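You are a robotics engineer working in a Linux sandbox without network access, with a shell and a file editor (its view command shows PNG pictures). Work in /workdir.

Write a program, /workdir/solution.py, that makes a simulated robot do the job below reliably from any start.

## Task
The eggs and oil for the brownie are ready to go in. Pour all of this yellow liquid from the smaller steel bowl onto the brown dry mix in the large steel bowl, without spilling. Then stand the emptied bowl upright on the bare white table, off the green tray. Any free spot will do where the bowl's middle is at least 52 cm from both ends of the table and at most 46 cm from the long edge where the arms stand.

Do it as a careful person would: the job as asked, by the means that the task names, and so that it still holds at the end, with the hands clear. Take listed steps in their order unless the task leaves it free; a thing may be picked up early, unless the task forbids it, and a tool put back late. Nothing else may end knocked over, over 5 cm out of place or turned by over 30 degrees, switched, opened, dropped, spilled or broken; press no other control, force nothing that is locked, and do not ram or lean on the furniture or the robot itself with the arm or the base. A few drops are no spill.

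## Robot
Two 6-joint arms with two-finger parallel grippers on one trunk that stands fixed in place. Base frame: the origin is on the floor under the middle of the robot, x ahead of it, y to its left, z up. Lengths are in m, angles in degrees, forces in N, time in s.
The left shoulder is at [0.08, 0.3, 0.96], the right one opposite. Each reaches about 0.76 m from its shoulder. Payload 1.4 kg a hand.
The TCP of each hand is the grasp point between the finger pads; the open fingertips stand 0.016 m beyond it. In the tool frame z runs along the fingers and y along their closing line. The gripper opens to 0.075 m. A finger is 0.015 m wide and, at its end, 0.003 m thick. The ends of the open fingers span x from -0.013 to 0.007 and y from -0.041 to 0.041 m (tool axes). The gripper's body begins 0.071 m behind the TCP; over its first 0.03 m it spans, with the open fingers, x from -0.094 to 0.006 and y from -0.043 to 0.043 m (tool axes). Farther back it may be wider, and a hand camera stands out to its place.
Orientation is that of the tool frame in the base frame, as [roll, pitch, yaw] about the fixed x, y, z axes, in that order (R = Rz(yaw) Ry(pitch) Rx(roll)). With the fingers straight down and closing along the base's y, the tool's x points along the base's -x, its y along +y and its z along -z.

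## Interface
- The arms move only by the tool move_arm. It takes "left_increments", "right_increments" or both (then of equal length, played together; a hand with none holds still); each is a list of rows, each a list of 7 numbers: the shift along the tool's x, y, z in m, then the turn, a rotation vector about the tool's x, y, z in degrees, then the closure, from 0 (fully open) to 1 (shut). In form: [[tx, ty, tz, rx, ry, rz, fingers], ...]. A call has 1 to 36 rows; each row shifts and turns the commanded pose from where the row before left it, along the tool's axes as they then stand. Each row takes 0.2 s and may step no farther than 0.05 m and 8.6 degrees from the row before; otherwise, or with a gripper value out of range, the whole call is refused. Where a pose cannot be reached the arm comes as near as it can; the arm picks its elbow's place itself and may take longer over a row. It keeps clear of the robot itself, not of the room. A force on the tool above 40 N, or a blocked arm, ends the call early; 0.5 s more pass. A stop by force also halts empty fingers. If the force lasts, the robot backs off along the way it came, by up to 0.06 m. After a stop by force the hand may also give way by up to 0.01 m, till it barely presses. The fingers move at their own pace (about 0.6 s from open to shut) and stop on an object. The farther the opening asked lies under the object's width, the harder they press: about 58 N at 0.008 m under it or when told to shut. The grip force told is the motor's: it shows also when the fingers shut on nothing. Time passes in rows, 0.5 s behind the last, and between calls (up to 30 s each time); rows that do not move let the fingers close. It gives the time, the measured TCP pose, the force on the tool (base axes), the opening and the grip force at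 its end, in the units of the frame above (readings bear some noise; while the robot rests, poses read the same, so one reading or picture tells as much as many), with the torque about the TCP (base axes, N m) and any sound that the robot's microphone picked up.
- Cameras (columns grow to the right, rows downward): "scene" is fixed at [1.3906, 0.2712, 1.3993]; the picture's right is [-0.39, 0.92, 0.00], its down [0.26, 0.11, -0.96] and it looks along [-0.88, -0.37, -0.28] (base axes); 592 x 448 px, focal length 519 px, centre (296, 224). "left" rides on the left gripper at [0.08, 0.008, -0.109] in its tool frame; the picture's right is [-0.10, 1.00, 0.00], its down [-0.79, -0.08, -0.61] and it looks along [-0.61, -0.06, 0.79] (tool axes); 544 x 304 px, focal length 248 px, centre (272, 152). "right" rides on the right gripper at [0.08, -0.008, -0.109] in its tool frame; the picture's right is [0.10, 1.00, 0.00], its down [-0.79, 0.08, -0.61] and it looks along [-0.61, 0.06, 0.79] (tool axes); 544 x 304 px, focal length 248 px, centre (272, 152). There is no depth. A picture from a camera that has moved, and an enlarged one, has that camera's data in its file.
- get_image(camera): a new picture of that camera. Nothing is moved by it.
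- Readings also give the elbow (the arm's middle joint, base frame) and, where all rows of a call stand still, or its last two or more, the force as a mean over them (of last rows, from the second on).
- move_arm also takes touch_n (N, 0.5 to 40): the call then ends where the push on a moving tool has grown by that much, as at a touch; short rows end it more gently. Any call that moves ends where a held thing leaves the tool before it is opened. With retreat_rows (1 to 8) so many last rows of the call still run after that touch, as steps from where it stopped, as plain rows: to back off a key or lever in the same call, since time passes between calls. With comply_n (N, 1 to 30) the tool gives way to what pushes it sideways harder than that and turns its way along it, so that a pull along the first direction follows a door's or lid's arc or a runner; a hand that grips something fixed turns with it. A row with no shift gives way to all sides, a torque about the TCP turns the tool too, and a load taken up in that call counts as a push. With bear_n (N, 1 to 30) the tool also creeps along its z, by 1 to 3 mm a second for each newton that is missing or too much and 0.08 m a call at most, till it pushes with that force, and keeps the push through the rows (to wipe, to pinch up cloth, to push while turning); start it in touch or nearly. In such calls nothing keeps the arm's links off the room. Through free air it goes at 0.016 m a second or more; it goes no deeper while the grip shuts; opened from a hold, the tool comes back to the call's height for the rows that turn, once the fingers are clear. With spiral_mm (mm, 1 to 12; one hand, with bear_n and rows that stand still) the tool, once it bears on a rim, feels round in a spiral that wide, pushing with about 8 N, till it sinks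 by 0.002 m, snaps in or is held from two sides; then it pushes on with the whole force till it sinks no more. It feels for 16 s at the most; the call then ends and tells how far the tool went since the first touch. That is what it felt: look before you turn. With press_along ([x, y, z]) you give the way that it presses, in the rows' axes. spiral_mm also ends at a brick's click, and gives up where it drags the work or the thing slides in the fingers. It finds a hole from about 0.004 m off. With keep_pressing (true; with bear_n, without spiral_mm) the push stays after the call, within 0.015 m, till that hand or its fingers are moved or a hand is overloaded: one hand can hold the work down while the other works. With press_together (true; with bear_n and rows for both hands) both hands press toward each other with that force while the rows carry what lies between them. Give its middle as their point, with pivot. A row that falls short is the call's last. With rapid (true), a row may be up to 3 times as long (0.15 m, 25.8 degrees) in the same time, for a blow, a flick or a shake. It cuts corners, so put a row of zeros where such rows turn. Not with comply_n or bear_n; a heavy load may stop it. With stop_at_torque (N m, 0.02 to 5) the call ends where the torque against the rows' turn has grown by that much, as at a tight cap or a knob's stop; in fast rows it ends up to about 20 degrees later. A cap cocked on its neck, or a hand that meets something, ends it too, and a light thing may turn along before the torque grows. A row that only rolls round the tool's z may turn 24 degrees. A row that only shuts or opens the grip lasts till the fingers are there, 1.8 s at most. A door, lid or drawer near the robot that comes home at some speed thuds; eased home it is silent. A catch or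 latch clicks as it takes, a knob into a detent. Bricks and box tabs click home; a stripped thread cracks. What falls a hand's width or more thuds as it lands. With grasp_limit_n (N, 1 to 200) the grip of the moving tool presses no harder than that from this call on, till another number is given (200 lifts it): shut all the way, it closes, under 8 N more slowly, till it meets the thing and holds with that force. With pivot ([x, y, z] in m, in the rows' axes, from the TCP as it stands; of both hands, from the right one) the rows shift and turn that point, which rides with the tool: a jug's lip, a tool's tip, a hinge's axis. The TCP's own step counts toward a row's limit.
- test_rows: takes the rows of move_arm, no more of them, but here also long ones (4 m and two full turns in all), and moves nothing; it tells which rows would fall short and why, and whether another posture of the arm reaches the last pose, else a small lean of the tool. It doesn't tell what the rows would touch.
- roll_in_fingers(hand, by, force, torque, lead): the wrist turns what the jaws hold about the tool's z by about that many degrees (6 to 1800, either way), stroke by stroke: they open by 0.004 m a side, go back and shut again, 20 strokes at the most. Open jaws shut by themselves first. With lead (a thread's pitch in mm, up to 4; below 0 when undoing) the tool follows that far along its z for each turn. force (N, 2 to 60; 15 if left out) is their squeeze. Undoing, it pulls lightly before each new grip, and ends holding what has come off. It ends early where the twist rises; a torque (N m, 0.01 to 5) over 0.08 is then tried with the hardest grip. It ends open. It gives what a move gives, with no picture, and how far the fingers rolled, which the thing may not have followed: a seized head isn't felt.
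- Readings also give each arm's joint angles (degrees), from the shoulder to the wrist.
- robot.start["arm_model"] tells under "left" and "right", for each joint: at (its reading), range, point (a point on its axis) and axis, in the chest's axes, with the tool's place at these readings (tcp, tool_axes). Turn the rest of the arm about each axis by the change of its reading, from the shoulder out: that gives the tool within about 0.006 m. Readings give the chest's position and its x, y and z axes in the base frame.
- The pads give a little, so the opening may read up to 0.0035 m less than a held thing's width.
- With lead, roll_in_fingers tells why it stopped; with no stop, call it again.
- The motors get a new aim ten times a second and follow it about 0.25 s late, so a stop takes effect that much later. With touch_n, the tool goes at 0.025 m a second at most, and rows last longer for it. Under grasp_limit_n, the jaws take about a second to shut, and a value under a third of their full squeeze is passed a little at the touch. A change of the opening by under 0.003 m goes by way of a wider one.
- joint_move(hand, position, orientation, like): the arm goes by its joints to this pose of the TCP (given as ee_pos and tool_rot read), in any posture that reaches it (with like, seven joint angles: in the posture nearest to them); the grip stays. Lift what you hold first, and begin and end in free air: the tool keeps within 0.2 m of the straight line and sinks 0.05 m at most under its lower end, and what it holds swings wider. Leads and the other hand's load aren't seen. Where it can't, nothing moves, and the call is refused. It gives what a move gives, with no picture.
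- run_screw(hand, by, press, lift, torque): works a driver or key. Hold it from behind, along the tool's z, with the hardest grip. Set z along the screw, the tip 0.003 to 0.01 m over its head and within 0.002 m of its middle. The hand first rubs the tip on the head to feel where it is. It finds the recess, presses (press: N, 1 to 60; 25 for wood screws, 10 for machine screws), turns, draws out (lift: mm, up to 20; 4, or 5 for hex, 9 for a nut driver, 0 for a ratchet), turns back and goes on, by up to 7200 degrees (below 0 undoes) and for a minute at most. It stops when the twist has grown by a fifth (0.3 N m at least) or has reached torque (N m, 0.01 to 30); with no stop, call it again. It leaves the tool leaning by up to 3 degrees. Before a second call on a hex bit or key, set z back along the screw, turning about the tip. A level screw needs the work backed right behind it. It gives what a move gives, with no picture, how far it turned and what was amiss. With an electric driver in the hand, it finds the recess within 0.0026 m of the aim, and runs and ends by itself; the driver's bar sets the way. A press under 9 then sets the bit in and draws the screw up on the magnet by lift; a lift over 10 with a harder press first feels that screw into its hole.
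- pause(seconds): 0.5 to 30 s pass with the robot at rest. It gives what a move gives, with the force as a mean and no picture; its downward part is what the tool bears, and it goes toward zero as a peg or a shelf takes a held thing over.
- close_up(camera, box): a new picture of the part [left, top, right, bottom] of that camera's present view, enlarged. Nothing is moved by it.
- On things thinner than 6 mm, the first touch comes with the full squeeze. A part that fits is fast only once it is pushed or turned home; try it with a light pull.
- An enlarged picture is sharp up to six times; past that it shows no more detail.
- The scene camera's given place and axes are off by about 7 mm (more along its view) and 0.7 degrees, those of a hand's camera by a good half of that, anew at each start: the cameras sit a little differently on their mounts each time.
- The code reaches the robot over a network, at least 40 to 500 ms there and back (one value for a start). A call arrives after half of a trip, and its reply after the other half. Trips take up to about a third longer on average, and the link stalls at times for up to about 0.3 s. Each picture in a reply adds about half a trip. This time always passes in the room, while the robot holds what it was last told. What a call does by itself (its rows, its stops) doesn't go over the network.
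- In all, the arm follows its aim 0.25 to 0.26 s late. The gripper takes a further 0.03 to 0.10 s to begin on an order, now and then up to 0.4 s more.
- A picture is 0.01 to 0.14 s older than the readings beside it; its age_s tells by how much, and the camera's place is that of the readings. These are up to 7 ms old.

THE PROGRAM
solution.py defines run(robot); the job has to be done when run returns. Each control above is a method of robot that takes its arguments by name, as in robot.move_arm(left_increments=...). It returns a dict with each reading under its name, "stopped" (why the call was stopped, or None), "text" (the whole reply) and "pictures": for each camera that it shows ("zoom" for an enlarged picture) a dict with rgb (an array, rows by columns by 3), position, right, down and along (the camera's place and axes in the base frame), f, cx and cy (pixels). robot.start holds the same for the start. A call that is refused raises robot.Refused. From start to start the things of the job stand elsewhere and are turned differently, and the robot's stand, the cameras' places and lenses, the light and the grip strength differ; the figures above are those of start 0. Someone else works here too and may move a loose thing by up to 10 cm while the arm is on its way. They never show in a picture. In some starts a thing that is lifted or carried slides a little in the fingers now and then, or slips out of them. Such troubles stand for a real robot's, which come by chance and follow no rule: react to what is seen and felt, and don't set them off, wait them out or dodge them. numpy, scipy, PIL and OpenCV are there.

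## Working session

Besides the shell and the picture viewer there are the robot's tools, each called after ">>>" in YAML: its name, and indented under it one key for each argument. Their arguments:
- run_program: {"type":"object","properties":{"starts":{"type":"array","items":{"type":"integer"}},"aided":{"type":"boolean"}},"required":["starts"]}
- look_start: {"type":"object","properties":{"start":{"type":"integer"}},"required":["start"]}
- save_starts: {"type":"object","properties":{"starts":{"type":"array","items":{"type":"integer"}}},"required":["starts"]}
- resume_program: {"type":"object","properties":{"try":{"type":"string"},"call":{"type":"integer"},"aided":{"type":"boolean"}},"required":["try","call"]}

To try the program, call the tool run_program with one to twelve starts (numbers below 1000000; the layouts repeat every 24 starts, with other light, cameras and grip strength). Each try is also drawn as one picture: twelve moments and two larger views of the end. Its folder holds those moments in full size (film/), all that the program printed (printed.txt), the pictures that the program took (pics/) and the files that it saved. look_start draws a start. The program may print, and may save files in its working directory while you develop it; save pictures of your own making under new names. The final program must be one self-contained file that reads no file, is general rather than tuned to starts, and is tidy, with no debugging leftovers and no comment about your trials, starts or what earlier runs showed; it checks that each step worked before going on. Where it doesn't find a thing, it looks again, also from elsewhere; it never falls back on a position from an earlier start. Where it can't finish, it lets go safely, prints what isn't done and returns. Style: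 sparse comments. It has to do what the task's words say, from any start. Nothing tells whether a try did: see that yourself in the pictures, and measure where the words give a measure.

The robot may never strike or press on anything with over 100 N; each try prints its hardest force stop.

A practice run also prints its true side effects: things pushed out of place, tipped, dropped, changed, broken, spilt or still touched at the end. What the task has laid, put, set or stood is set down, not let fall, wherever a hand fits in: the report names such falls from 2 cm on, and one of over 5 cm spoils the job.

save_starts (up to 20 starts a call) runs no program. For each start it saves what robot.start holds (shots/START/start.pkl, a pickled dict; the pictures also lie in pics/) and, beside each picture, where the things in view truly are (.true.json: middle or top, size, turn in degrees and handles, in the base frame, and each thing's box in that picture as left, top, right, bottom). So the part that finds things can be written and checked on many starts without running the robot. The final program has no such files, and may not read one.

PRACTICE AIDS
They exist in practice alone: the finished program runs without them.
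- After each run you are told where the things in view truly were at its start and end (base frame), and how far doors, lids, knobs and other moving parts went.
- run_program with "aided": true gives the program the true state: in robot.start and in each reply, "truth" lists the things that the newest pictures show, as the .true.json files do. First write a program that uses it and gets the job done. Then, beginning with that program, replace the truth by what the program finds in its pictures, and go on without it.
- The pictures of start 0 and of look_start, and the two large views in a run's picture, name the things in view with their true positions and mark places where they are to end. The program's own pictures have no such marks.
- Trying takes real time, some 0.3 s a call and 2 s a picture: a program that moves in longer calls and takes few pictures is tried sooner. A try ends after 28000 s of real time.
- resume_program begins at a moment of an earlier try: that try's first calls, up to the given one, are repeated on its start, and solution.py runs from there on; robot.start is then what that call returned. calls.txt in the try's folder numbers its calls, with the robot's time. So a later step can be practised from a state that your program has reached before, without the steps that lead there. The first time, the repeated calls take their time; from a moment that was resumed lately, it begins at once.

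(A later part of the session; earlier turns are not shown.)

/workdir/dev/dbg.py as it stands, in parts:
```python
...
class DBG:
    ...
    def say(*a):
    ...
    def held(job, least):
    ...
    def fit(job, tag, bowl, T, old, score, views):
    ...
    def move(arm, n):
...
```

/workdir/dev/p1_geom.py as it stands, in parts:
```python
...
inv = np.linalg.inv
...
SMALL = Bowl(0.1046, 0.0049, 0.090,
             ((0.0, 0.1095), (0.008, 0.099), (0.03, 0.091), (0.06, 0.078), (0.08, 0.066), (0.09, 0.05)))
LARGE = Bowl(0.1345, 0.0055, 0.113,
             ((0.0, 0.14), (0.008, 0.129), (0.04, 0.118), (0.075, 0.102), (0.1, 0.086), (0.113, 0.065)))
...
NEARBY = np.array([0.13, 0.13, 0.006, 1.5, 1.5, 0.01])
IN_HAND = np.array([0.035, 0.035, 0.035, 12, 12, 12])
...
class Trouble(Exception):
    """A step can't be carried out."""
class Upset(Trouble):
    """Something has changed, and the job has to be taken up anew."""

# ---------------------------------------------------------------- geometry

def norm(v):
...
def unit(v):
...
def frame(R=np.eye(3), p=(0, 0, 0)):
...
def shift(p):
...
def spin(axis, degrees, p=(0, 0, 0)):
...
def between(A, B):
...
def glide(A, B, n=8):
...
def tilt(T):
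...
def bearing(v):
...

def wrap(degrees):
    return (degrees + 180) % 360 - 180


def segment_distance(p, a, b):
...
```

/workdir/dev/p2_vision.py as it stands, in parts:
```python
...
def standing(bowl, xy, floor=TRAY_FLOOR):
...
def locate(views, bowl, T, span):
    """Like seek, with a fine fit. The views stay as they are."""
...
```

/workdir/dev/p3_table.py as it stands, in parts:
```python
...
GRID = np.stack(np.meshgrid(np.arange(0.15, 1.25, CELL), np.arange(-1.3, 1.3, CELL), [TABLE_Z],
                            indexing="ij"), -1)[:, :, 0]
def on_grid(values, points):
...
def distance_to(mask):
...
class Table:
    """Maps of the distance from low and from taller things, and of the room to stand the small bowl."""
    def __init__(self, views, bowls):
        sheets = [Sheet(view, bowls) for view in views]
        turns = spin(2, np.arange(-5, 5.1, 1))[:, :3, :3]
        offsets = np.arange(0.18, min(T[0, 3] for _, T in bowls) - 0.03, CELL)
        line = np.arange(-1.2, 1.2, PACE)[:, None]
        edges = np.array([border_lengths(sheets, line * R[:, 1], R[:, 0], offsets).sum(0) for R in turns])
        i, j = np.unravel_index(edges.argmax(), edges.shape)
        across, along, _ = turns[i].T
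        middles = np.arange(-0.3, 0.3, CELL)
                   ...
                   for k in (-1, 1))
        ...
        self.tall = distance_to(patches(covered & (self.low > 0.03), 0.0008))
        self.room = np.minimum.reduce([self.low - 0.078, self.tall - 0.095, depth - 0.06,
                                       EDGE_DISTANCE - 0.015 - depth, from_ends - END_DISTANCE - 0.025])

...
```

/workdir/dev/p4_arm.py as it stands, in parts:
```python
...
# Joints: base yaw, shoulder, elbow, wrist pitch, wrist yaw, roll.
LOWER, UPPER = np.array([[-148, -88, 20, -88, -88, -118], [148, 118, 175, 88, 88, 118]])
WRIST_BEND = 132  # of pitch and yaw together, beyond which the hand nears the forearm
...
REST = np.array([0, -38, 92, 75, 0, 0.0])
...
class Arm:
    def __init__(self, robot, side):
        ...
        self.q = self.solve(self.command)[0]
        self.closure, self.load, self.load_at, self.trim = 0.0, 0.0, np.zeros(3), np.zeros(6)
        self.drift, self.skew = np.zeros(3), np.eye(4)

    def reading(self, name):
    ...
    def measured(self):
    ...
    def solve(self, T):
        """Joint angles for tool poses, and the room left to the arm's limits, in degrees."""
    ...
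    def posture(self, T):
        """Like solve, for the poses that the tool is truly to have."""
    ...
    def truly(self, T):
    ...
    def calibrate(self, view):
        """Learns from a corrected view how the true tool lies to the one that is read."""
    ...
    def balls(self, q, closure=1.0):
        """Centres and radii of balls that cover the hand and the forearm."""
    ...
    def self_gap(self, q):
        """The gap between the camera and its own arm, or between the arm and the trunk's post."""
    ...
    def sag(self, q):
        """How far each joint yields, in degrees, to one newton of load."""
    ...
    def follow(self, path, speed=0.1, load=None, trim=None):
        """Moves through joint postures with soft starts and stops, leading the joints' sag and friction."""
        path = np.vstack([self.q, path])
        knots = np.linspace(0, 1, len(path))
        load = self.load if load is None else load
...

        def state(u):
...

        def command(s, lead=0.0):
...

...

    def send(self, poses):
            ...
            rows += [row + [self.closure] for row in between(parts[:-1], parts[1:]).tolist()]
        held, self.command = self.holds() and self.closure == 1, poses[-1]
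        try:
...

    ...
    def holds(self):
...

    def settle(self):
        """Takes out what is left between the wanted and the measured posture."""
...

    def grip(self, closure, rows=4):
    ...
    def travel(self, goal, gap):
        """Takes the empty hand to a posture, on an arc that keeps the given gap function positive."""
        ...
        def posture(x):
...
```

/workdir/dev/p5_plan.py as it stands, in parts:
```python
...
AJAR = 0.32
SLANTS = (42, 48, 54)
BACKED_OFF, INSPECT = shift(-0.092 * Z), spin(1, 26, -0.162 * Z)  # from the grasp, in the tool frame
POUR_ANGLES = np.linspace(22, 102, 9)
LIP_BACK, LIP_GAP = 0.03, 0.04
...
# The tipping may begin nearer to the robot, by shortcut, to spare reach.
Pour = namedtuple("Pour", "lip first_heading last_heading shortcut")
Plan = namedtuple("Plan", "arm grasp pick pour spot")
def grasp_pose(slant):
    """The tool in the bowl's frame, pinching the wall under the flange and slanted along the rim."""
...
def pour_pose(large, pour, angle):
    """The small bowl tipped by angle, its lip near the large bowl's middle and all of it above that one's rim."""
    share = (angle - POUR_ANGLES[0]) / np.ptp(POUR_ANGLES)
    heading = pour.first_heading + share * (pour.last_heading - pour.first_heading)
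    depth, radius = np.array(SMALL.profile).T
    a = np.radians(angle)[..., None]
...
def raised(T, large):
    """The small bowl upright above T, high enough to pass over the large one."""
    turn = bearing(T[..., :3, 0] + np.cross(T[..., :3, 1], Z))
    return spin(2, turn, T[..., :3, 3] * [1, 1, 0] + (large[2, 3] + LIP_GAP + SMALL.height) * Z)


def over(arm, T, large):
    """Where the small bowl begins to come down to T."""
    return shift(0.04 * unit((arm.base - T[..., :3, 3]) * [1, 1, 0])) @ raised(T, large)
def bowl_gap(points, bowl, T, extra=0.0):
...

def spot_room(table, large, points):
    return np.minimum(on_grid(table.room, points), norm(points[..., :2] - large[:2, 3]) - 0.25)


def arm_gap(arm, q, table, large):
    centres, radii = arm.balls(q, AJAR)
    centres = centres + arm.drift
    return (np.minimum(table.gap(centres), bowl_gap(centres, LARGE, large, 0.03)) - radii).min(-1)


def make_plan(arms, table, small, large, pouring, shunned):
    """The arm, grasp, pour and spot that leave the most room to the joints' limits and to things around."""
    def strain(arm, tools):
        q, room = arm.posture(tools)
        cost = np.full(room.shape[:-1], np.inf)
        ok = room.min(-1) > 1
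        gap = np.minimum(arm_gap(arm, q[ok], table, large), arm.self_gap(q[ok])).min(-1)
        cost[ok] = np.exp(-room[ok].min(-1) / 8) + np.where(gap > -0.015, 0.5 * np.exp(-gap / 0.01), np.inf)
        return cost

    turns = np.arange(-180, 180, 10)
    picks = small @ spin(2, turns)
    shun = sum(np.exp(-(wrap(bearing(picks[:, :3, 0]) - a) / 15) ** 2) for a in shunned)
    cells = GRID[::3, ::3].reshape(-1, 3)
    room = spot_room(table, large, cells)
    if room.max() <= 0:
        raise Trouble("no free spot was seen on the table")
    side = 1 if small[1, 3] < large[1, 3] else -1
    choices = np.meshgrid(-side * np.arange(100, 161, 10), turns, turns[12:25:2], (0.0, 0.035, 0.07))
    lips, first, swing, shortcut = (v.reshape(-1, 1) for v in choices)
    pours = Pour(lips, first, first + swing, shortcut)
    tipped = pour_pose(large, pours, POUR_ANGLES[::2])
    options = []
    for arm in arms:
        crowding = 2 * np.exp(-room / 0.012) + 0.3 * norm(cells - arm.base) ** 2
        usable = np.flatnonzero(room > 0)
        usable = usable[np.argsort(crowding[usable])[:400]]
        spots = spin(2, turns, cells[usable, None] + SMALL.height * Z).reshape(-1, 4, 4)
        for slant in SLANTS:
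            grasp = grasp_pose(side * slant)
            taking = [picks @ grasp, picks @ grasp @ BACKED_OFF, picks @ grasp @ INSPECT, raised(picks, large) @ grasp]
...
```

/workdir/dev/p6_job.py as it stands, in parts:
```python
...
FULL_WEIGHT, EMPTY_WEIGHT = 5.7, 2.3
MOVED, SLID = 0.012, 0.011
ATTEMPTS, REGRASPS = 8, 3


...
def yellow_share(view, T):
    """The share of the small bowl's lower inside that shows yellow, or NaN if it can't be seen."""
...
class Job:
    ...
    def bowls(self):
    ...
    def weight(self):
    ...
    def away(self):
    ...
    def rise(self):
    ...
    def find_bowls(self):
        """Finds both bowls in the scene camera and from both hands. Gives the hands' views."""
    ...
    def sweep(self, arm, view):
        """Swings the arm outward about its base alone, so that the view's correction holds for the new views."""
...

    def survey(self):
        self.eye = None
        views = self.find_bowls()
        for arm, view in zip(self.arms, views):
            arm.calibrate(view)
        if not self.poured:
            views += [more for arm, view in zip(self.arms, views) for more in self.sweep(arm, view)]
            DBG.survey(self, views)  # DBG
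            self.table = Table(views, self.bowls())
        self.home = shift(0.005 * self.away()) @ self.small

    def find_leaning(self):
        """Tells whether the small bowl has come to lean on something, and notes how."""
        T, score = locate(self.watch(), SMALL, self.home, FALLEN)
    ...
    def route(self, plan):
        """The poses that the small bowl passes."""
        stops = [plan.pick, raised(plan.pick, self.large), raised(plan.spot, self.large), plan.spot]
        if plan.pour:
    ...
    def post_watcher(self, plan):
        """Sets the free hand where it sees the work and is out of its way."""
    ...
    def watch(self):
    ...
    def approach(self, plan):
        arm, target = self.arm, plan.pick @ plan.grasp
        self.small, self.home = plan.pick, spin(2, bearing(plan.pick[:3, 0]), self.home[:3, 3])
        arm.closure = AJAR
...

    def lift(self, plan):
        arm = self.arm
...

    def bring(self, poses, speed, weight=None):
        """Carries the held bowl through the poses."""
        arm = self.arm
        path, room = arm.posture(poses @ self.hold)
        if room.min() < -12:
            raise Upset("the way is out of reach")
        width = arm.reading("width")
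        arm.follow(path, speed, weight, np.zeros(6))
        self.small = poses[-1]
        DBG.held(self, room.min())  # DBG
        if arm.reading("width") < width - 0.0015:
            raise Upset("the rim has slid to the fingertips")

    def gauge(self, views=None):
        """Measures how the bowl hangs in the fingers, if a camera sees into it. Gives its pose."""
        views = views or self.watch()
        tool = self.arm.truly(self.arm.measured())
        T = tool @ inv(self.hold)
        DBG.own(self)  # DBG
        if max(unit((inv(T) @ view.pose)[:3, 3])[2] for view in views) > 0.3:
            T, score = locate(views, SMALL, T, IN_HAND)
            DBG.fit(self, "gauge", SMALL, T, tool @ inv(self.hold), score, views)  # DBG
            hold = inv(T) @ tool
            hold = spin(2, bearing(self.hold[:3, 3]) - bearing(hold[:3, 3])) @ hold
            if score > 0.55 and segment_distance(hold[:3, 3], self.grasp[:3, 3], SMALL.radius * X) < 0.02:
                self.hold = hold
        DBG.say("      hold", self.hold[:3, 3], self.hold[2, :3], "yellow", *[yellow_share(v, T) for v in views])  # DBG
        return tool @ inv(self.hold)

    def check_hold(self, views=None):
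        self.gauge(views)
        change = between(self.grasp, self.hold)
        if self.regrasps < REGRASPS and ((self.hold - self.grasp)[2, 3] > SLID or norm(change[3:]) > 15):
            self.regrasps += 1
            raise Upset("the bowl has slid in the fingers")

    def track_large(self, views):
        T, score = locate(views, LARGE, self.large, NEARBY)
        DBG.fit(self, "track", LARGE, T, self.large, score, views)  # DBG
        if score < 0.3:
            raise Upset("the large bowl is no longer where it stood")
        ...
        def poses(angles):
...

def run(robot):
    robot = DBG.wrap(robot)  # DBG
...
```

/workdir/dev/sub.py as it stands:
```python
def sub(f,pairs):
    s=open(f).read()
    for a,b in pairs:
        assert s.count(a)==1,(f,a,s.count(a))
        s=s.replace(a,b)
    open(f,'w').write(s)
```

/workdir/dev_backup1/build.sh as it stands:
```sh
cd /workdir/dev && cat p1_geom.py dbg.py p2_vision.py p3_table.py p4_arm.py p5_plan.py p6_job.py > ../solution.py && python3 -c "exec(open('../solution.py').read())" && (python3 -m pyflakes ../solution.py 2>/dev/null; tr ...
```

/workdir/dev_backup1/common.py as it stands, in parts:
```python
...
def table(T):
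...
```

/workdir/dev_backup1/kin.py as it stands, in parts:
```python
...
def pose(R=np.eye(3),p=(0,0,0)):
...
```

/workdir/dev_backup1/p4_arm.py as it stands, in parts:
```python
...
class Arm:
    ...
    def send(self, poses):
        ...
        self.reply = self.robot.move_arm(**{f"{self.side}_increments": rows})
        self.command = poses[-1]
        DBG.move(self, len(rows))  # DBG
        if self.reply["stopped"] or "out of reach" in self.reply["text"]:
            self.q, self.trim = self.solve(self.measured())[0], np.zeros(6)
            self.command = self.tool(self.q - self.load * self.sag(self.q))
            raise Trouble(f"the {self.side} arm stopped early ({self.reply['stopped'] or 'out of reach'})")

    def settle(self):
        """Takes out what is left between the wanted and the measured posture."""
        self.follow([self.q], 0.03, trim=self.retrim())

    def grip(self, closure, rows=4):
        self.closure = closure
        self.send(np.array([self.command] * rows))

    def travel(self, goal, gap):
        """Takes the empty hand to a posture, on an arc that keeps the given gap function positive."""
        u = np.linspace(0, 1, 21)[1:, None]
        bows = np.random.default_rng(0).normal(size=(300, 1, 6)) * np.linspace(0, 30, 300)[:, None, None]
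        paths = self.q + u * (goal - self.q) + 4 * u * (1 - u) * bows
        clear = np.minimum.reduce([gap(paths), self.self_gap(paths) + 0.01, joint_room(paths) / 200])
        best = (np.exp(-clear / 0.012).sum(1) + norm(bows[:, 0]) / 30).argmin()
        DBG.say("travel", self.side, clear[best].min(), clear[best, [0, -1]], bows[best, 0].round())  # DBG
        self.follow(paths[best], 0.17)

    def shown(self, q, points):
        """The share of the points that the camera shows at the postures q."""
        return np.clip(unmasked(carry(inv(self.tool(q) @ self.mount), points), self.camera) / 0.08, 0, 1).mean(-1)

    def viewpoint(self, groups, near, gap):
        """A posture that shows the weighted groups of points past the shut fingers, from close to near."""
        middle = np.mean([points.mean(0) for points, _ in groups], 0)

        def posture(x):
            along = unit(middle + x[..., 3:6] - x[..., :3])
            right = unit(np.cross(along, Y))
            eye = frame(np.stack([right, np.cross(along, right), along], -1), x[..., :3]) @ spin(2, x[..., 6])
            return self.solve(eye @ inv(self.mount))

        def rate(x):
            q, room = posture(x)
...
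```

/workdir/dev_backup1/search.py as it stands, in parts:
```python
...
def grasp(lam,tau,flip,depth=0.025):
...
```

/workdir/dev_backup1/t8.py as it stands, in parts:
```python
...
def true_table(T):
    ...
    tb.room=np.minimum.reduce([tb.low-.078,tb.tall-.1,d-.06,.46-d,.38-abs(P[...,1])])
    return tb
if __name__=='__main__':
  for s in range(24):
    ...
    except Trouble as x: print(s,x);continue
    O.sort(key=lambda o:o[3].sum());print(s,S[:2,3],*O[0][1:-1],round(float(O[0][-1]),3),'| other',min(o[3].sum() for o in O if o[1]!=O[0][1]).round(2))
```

```bash
cd /workdir/dev; python3 - <<'E'
from sub import sub
s=open('p5_plan.py').read()
s=s[:s.index('def spot_room')]+'''def spot_room(table, large, points):
    """How freely the small bowl stands at the points. If the large one was moved, the tray may have been too."""
    tray = on_grid(table.tray_room, points - (large - table.large)[:3, 3])
    return np.minimum.reduce([on_grid(table.room, points), tray, norm(points[..., :2] - large[:2, 3]) - 0.25])


def arm_gap(arm, q, table, large):
    centres, radii = arm.balls(q, AJAR)
    centres = centres + arm.drift
    return (np.minimum(table.gap(centres), bowl_gap(centres, LARGE, large, 0.01) - 0.02) - radii).min(-1)


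class Planner:
    """For one arm and grasp, gives each part of the job as (strain, choice) with the least strain."""

    def __init__(self, arm, grasp, table, large):
        self.arm, self.grasp, self.table, self.large = arm, grasp, table, large

    def strain(self, tools):
        """Grows as a series of tool poses nears the joints' limits or the things around."""
        q, room = self.arm.posture(tools)
        cost = np.full(len(room), np.inf)
        ok = room.min(-1) > 1
        gap = np.minimum(arm_gap(self.arm, q[ok], self.table, self.large), self.arm.self_gap(q[ok]))
        cost[ok] = np.exp(-room[ok].min(-1) / 8) + np.where(gap > -0.015, 0.4 * np.exp(-gap / 0.01), np.inf).sum(-1)
        return cost

    def handling(self, T, *stances):
        return self.strain(np.stack([over(self.arm, T, self.large) @ self.grasp]
                                    + [T @ self.grasp @ S for S in (np.eye(4), BACKED_OFF, *stances)], 1))

    def pick(self, small, shunned):
        picks = small @ spin(2, TURNS)
        cost = self.handling(picks, INSPECT)
        cost += sum(np.exp(-(wrap(bearing(picks[:, :3, 0]) - a) / 15) ** 2) for a in shunned)
        return cost.min(), picks[cost.argmin()]

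    def pour(self):
        lips = -np.sign(self.grasp[1, 2]) * np.arange(100, 161, 10)
        choices = np.stack(np.meshgrid(lips, TURNS, np.arange(-60, 61, 20), (0.0, 0.035, 0.07))).reshape(4, -1)
        pours = Pour(*choices)
        cost = self.strain(pour_pose(self.large, Pour(*choices[..., None]), POUR_ANGLES[::2]) @ self.grasp)
        cost += abs(pours.swing) / 2000 + 2 * pours.shortcut
        return cost.min(), Pour(*choices[:, cost.argmin()])

    def spot(self):
        cells = GRID[::2, ::2].reshape(-1, 3)
        room = spot_room(self.table, self.large, cells)
        if room.max() <= 0:
            raise Upset("no free spot was seen on the table")
        cells, room = cells[room > 0], room[room > 0]
        crowding = 2 * np.exp(-room / 0.012) + 0.3 * norm(cells - self.arm.base) ** 2
        best = np.argsort(crowding)[:800]
        spots = spin(2, TURNS, cells[best, None] + SMALL.height * Z).reshape(-1, 4, 4)
        cost = self.handling(spots) + np.repeat(crowding[best], len(TURNS))
        return cost.min(), spots[cost.argmin()]


def make_plan(arms, table, small, large, pouring, shunned):
    """The plan with the least strain. A lesser slant is preferred, since it grips deeper."""
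    side = 1 if small[1, 3] < large[1, 3] else -1
    options = []
    for arm in arms:
        for slant in SLANTS:
            planner = Planner(arm, grasp_pose(side * slant), table, large)
            costs, parts = zip(planner.pick(small, shunned), planner.pour() if pouring else (0, None), planner.spot())
            DBG.say("option", arm.side, slant, np.array(costs), bearing(parts[0][:3, 0]).round(), np.array(parts[1] or 0), parts[2][:2, 3], bearing(parts[2][:3, 0]).round(), spot_room(table, large, parts[2][:3, 3]))  # DBG
            options.append((sum(costs) + 0.1 * slant, Plan(arm, planner.grasp, *parts)))
    total, plan = min(options, key=lambda option: option[0])
    if not np.isfinite(total):
        raise Upset("neither arm can reach through the whole job")
    return plan


'''
open('p5_plan.py','w').write(s)
sub('p5_plan.py',[('"lip first_heading last_heading shortcut"','"lip heading swing shortcut"'),
('    heading = pour.first_heading + share * (pour.last_heading - pour.first_heading)\n','    heading = pour.heading + share * pour.swing\n'),
('SLANTS = (42, 48, 54)\n','SLANTS, TURNS = (42, 48, 54), np.arange(-180, 180, 10)\n'),
('"""Where the small bowl begins to come down to T."""','"""Like raised, but drawn in toward the arm."""')])
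sub('p3_table.py',[('''        self.room = np.minimum''','''        self.large, self.tray_room = bowls[1][1], distance_to(green & ~bare) - 0.078
        self.room = np.minimum''')])
sub('p4_arm.py',[('[-148, -88, 20,','[-148, -88, 26,'),('''        path = np.vstack([self.q, path])
''','''        path = np.vstack([self.q, np.clip(path, LOWER, UPPER)])
''')])
sub('t8.py',[("    return tb\n","    tb.large=standing(LARGE,T['large mixing bowl']['centre']);tb.tray_room=tb.low-.078\n    return tb\n"),("O.sort(key=lambda o:o[3].sum())","O.sort(key=lambda o:o[3].sum()+.1*o[2])")])

s=open('p6_job.py').read()
a=s.index('    def survey(self):');b=s.index('    def find_leaning')
s=s[:a]+'''    def survey(self):
        self.eye = None
        views = self.find_bowls()
        self.home = shift(0.005 * self.away()) @ self.small
        if self.placed():
            return
        for arm, view in zip(self.arms, views):
            arm.calibrate(view)
        views += [more for arm, view in zip(self.arms, views) for more in self.sweep(arm, view)]
        DBG.survey(self, views)  # DBG
        self.table = Table(views, self.bowls())

'''+s[b:]
a=s.index('    def lift(self, plan):')
s=s[:a]+'''    def bring(self, poses, speed, weight=None):
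        """Carries the held bowl through the poses."""
        path, room = self.arm.posture(poses @ self.hold)
        if room.min() < -12:
            raise Upset("the way is out of reach")
        self.arm.follow(path, speed, weight, np.zeros(6))
        self.small = poses[-1]
        DBG.held(self, room.min())  # DBG

    def gauge(self, views=None):
        """Measures how the bowl hangs in the fingers, if a camera sees into it. Gives its pose."""
        views = views or self.watch()
        tool = self.arm.truly(self.arm.measured())
        T = tool @ inv(self.hold)
        if max(unit((inv(T) @ view.pose)[:3, 3])[2] for view in views) > 0.3:
            T, score = locate(views, SMALL, T, IN_HAND)
            DBG.fit(self, "gauge", SMALL, T, tool @ inv(self.hold), score, views)  # DBG
            hold = inv(T) @ tool
            hold = spin(2, bearing(self.hold[:3, 3]) - bearing(hold[:3, 3])) @ hold
            if score > 0.55 and segment_distance(hold[:3, 3], self.grasp[:3, 3], (SLIPPED @ self.grasp)[:3, 3]) < 0.024:
                self.hold = hold
        DBG.say("      hold", self.hold[:3, 3], self.hold[2, :3], "yellow", *[yellow_share(v, T) for v in views])  # DBG
        return tool @ inv(self.hold)

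    def check_hold(self, views=None):
        self.gauge(views)
        slid = (self.hold - self.grasp)[2, 3] > SLID or tilt(self.hold @ inv(self.grasp)) > 12
        if slid and self.regrasps < REGRASPS:
            self.regrasps += 1
            raise Upset("the bowl has slid in the fingers")

    def lift(self, plan):
        arm = self.arm
        arm.grip(1.0, 6)
        if not 0.009 < arm.reading("width") < 0.018:
            raise Upset("the fingers missed the rim")
        self.shunned.pop()
        self.grasp = self.hold = plan.grasp
        T = self.gauge()
        self.grasp = self.hold
        arm.held_width, arm.load_at = arm.reading("width"), (inv(plan.grasp) @ [0, 0, -0.06, 1])[:3]
        aside = shift(0.014 * self.away()) @ plan.pick
        self.bring(glide(T, shift(0.002 * Z) @ T, 1), 0.04, 0.6 * self.weight())
        for height in (0.018, 0.036, 0.056, 0.078):
            self.bring(glide(self.small, shift(height * Z) @ aside, 3), 0.04, np.full(3, self.weight()))
            if (arm.measured() - arm.tool())[2, 3] > 0.016:
                raise Slip("the hand no longer bears the bowl")
            self.check_hold()
        self.bring(glide(self.small, over(arm, self.small, self.large)), 0.07)

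    def track_large(self):
        views = self.watch()
        self.check_hold(views)
        T, score = locate(views, LARGE, self.large, NEARBY)
        DBG.fit(self, "track", LARGE, T, self.large, score, views)  # DBG
        if score < 0.3:
            raise Upset("the large bowl is no longer where it stood")
        if norm((T - self.large)[:2, 3]) > MOVED:
            self.large = standing(LARGE, T[:2, 3])

    def pour(self, pour):
        def tip(angles, speed):
            weights = np.minimum(np.interp(angles, [40, 80], [FULL_WEIGHT, EMPTY_WEIGHT]), self.arm.load)
            self.bring(pour_pose(self.large, pour, angles), speed, weights)

        self.track_large()
        self.bring(glide(self.small, pour_pose(self.large, pour, POUR_ANGLES)[0]), 0.06)
        self.track_large()
        if DBG.dry: return  # DBG
        for _ in range(3):
            tip(POUR_ANGLES[:3], 0.04)
            self.gauge()
            tip(POUR_ANGLES[3:6], 0.03)
            self.gauge()
            tip(POUR_ANGLES[6:], 0.05)
            for _ in range(4):
                self.arm.grip(1.0, 8)
            tip(POUR_ANGLES[::-1], 0.14)
            views = self.watch()
            T = self.gauge(views)
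            if not any(yellow_share(view, T) > 0.25 for view in views):
                self.poured = True
                return
        raise Trouble("liquid stays in the small bowl")

    def set_down(self, spot):
        offset = (self.small - spot)[:3, 3]
        if norm(offset[:2]) > NEAR:
            self.bring(glide(self.small, over(self.arm, spot, self.large)), 0.14 if self.poured else 0.07)
            self.gauge()
        if norm(offset) > 0.07:
            self.bring(glide(self.small, shift(0.05 * Z) @ spot), 0.07)
            self.gauge()
        for _ in range(3):
            self.bring(glide(self.small, shift(0.004 * Z) @ spot), 0.04)
            self.bring(glide(self.small, shift(-0.004 * Z) @ spot), 0.03, 0.0)
            T = self.gauge()
            if T[2, 3] < spot[2, 3] + 0.012 and tilt(T) < 7:
                self.small, self.hold = spot, None
                return
        if spot is self.home:
            self.hold = None
        raise Upset("the bowl doesn't come to stand")

    def let_go(self):
        arm = self.arm
        self.hold, self.at_bowl, arm.held_width = None, False, 0.0
        arm.grip(AJAR, 5)
        here = arm.truly(arm.tool())
        back = here @ BACKED_OFF
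        up = shift(0.06 * Z + 0.03 * unit(arm.base - back[:3, 3])) @ back
        arm.follow(arm.posture(np.r_[glide(here, back), glide(back, up)])[0], 0.08, 0.0, np.zeros(6))

    def withdraw(self):
        """Stands a bowl that is still held where it came from, and takes the hand away."""
        arm = self.arm
        if self.hold is not None and arm.held_width:
            self.small = self.gauge()
            if norm((self.small - self.home)[:2, 3]) > NEAR:
                self.bring(glide(self.small, raised(self.small, self.large)), 0.06, arm.load or self.weight())
            self.set_down(self.home)
        if self.at_bowl:
            self.let_go()
        if arm.closure < 1:
            arm.travel(REST, self.gap)
            arm.closure = 1.0

    def placed(self):
        return self.poured and tilt(self.small) < 5 and spot_room(self.table, self.large, self.small[:3, 3]) > -0.012

    def attempt(self):
        if self.eye is None or not self.find_leaning():
            self.survey()
        if self.placed():
            return
        plan = make_plan(self.arms, self.table, self.small, self.large, not self.poured, self.shunned)
        self.arm, self.watcher = sorted(self.arms, key=lambda arm: arm is not plan.arm)
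        self.post_watcher(plan)
        self.approach(plan)
        self.lift(plan)
        if plan.pour:
            self.pour(plan.pour)
        spot = plan.spot
        if spot_room(self.table, self.large, spot[:3, 3]) < 0:
            _, spot = Planner(self.arm, self.hold, self.table, self.large).spot()
        self.set_down(spot)
        self.withdraw()
        self.small, score = locate(self.watch(), SMALL, spot, IN_HAND)
        DBG.say("placed", self.small[:3, 3], tilt(self.small), score, spot_room(self.table, self.large, self.small[:3, 3]))  # DBG
        if DBG.dry: return  # DBG
        if score < 0.4 or not self.placed():
            raise Upset("the bowl isn't seen standing on the free spot")

    def work(self):
        """Gives None when the job is done, else what kept it from being done."""
        for _ in range(ATTEMPTS):
            try:
                self.withdraw()
                if self.scene is None:
                    self.rise()
                return self.attempt()
            except Trouble as trouble:
                last = trouble
            if not isinstance(last, Upset):
                break
            if isinstance(last, Slip):
                self.hold = SLIPPED @ self.grasp
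            print(f"Taking the job up anew: {last}.")
        for _ in range(3):
            with suppress(Trouble):
                self.withdraw()
        return last


'''+s[s.index('def run(robot)'):]
open('p6_job.py','w').write(s)
sub('p6_job.py',[('''MOVED, SLID = 0.012, 0.011
ATTEMPTS, REGRASPS = 8, 3
''','''MOVED, SLID, NEAR = 0.012, 0.012, 0.06
SLIPPED = shift([0.02, 0, 0.036])  # from the grasp to a hold by the fingertips
ATTEMPTS, REGRASPS = 12, 4
'''),
('''[plan.pick, raised(plan.pick, self.large), raised(plan.spot, self.large), plan.spot]''','''[plan.pick, *over(plan.arm, np.array([plan.pick, plan.spot]), self.large), plan.spot]''')])
sub('p1_geom.py',[('''# ---------------------------------------------------------------- geometry''','''class Slip(Upset):
    """The grip has given way."""


# ---------------------------------------------------------------- geometry''')])
s=open('p4_arm.py').read()
a=s.index('        held, self.command = self.holds()');b=s.index('    def settle(self)')
s=s[:a]+'''        self.command = poses[-1]
        try:
            self.reply = self.robot.move_arm(**{f"{self.side}_increments": rows})
            fault = self.reply["stopped"] or ("out of reach" if "out of reach" in self.reply["text"] else "")
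        except self.robot.Refused as refusal:
            self.reply, fault = self.robot.pause(seconds=0.5), str(refusal)
        DBG.move(self, len(rows))  # DBG
        slipped = self.held_width and abs(self.reading("width") - self.held_width) > 0.0015
        if slipped:
            self.reply = self.robot.pause(seconds=1.0)
            self.held_width = self.reading("width") if self.reading("width") > 0.001 else 0.0
        if fault:
            # The sag under a load can pass for a blocked arm.
            off = norm(between(self.measured(), self.tool())[:3])
            harmless = not slipped and "force" not in fault and norm(self.reading("force")) < 20 and off < 0.07
            DBG.say("FAULT", fault, harmless)  # DBG
            if not harmless:
                self.resume()
            if not self.anchor():
                self.resume()
            elif harmless:
                return
        if slipped:
            raise Slip("the bowl slipped")
        if fault:
            raise Upset(f"the {self.side} arm stopped early ({fault})")

    def resume(self):
        """Takes the measured posture for the wanted one."""
        self.q, self.trim = self.solve(self.measured())[0], np.zeros(6)
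        self.load = self.load if self.held_width else 0.0
        self.command = self.tool(self.q - self.load * self.sag(self.q))

    def anchor(self):
        """Makes the commanded pose a known one again. Tells whether that worked."""
        angles = Rotation.from_matrix(self.command[:3, :3]).as_euler("xyz", degrees=True)
        try:
            self.reply = self.robot.joint_move(hand=self.side, position=self.command[:3, 3].tolist(),
                                               orientation=angles.tolist())
        except self.robot.Refused:
            self.reply = self.robot.pause(seconds=0.5)
            return False
        DBG.move(self, 0)  # DBG
        return not self.reply["stopped"]

'''+s[b:]
s=s.replace('''        self.closure, self.load, self.load_at, self.trim = 0.0, 0.0, np.zeros(3), np.zeros(6)
''','''        self.closure = self.held_width = self.load = 0.0
        self.load_at, self.trim = np.zeros(3), np.zeros(6)
''')
open('p4_arm.py','w').write(s)
E
bash build.sh; python3 t8.py | cut -c1-150; grep -n "holds" p*.py
```

```text
0 [ 0.5   -0.161] right 42 [0.348 0.175 0.413] -120.0 [-130.     110.      20.       0.035] [ 0.406 -0.356] -130.0 0.021 | other 1.85
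1 [ 0.532 -0.23 ] right 42 [0.367 0.123 0.775] -120.0 [-130.  100.   20.    0.] [0.406 0.236] -110.0 0.026 | other inf
2 [ 0.486 -0.111] right 42 [0.34  0.257 1.11 ] -120.0 [-120.    120.     40.      0.07] [ 0.438 -0.324] -130.0 0.008 | other 3.19
3 [ 0.442 -0.161] right 42 [0.373 0.055 0.771] -120.0 [-130.  110.   40.    0.] [ 0.71  -0.316] -150.0 0.021 | other 1.73
4 [ 0.487 -0.161] right 42 [0.352 0.142 0.51 ] -120.0 [-130.     110.      20.       0.035] [ 0.406 -0.356] -130.0 0.018 | other 1.73
5 [ 0.532 -0.158] right 42 [0.342 0.254 0.095] -120.0 [-120.    120.     20.      0.07] [ 0.446 -0.404] -140.0 0.063 | other 3.02
6 [ 0.532 -0.26 ] right 42 [0.387 0.077 0.52 ] -120.0 [-130.  100.   20.    0.] [0.406 0.204] -110.0 0.025 | other inf
7 [ 0.518 -0.011] left 42 [0.435 0.022 0.869] -170.0 [-140.   70.   20.    0.] [ 0.446 -0.212] 160.0 0.016 | other 1.63
8 [ 0.484 -0.161] right 42 [0.352 0.136 0.526] -120.0 [-130.  110.   20.    0.] [ 0.398 -0.356] -130.0 0.018 | other 1.72
9 [ 0.597 -0.211] right 42 [0.357 0.338 0.237] -120.0 [-120.    110.     20.      0.07] [ 0.414 -0.388] -130.0 0.031 | other inf
10 [ 0.387 -0.161] right 42 [0.454 0.032 0.308] -120.0 [-130.  130.   20.    0.] [ 0.686 -0.3  ] -150.0 0.041 | other 0.86
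11 [ 0.582 -0.3  ] right 42 [0.417 0.164 0.454] -150.0 [-130.     100.      20.       0.035] [0.462 0.18 ] -110.0 0.032 | other inf
12 [ 0.508 -0.211] right 42 [0.364 0.095 0.795] -120.0 [-130.  100.   40.    0.] [ 0.446 -0.412] -140.0 0.012 | other 2.34
13 [ 0.49  -0.161] right 42 [0.351 0.148 1.037] -120.0 [-130.     110.      20.       0.035] [ 0.446 -0.372] -130.0 0.009 | other 2.2
14 [ 0.598 -0.211] right 42 [0.357 0.344 0.229] -120.0 [-120.    110.     20.      0.07] [ 0.414 -0.388] -130.0 0.031 | other inf
15 [ 0.532 -0.269] right 42 [0.395 0.068 0.473] -120.0 [-130.  100.   20.    0.] [0.414 0.212] -110.0 0.034 | other inf
16 [ 0.532 -0.214] right 42 [0.36  0.159 1.064] -120.0 [-130.     110.      20.       0.035] [0.398 0.244] -110.0 0.018 | other inf
17 [ 0.582 -0.031] left 42 [0.501 0.053 0.857] -170.0 [-130.   60.   40.    0.] [ 0.454 -0.228] 160.0 0.024 | other inf
18 [ 0.603 -0.161] right 42 [0.344 0.853 0.198] -120.0 [-120.    110.     20.      0.07] [ 0.414 -0.34 ] -130.0 0.034 | other inf
19 [ 0.532 -0.218] right 42 [0.361 0.153 0.927] -120.0 [-130.     100.      20.       0.035] [0.398 0.236] -110.0 0.018 | other inf
20 [ 0.464 -0.161] right 42 [0.361 0.076 0.61 ] -120.0 [-130.  110.   20.    0.] [ 0.398 -0.364] -130.0 0.016 | other 1.58
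21 [ 0.582 -0.207] right 42 [0.354 0.282 1.518] -120.0 [-120.    110.     20.      0.07] [ 0.438 -0.38 ] -130.0 0.004 | other inf
22 [ 0.532 -0.298] right 42 [0.423 0.05  0.348] -150.0 [-130.  100.   20.    0.] [0.414 0.188] -110.0 0.034 | other inf
23 [ 0.532 -0.23 ] right 42 [0.367 0.126 0.199] -120.0 [-130.  100.   20.    0.] [ 0.414 -0.436] -140.0 0.034 | other inf
p6_job.py:105:        """Swings the arm outward about its base alone, so that the view's correction holds for the new views."""
```

```bash
cd /workdir/dev; python3 - <<'E'
from sub import sub
sub('p6_job.py',[('''            self.small = self.gauge()
            if norm''','''            self.gauge()
            self.small = arm.truly(arm.tool()) @ inv(self.hold)
            if norm'''),
('''        aside = shift(0.014 * self.away()) @ plan.pick
''','''        heights = np.array([[0.018], [0.036], [0.056], [0.078]])
        stages = shift(heights * Z + 0.014 * self.away()) @ glide(plan.pick, upright(plan.pick), len(heights))
'''),
('''        for height in (0.018, 0.036, 0.056, 0.078):
            self.bring(glide(self.small, shift(height * Z) @ aside, 3), 0.04, np.full(3, self.weight()))
''','''        for stage in stages:
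            self.bring(glide(self.small, stage, 3), 0.04, np.full(3, self.weight()))
'''),
('spin(2, bearing(plan.pick[:3, 0]), self.home[:3, 3])','frame(upright(plan.pick)[:3, :3], self.home[:3, 3])')])
sub('p5_plan.py',[('''    turn = bearing(T[..., :3, 0] + np.cross(T[..., :3, 1], Z))
    return spin(2, turn, T[..., :3, 3] * [1, 1, 0] + (large[2, 3] + LIP_GAP + SMALL.height) * Z)
''','''    return shift((large[2, 3] + LIP_GAP + SMALL.height - T[..., 2, 3:]) * Z) @ upright(T)
''')])
sub('p1_geom.py',[('''def wrap(degrees):''','''def upright(T):
    return spin(2, bearing(T[..., :3, 0] + np.cross(T[..., :3, 1], Z)), T[..., :3, 3])


def wrap(degrees):''')])
E
bash build.sh
```

```text
(no output)
```

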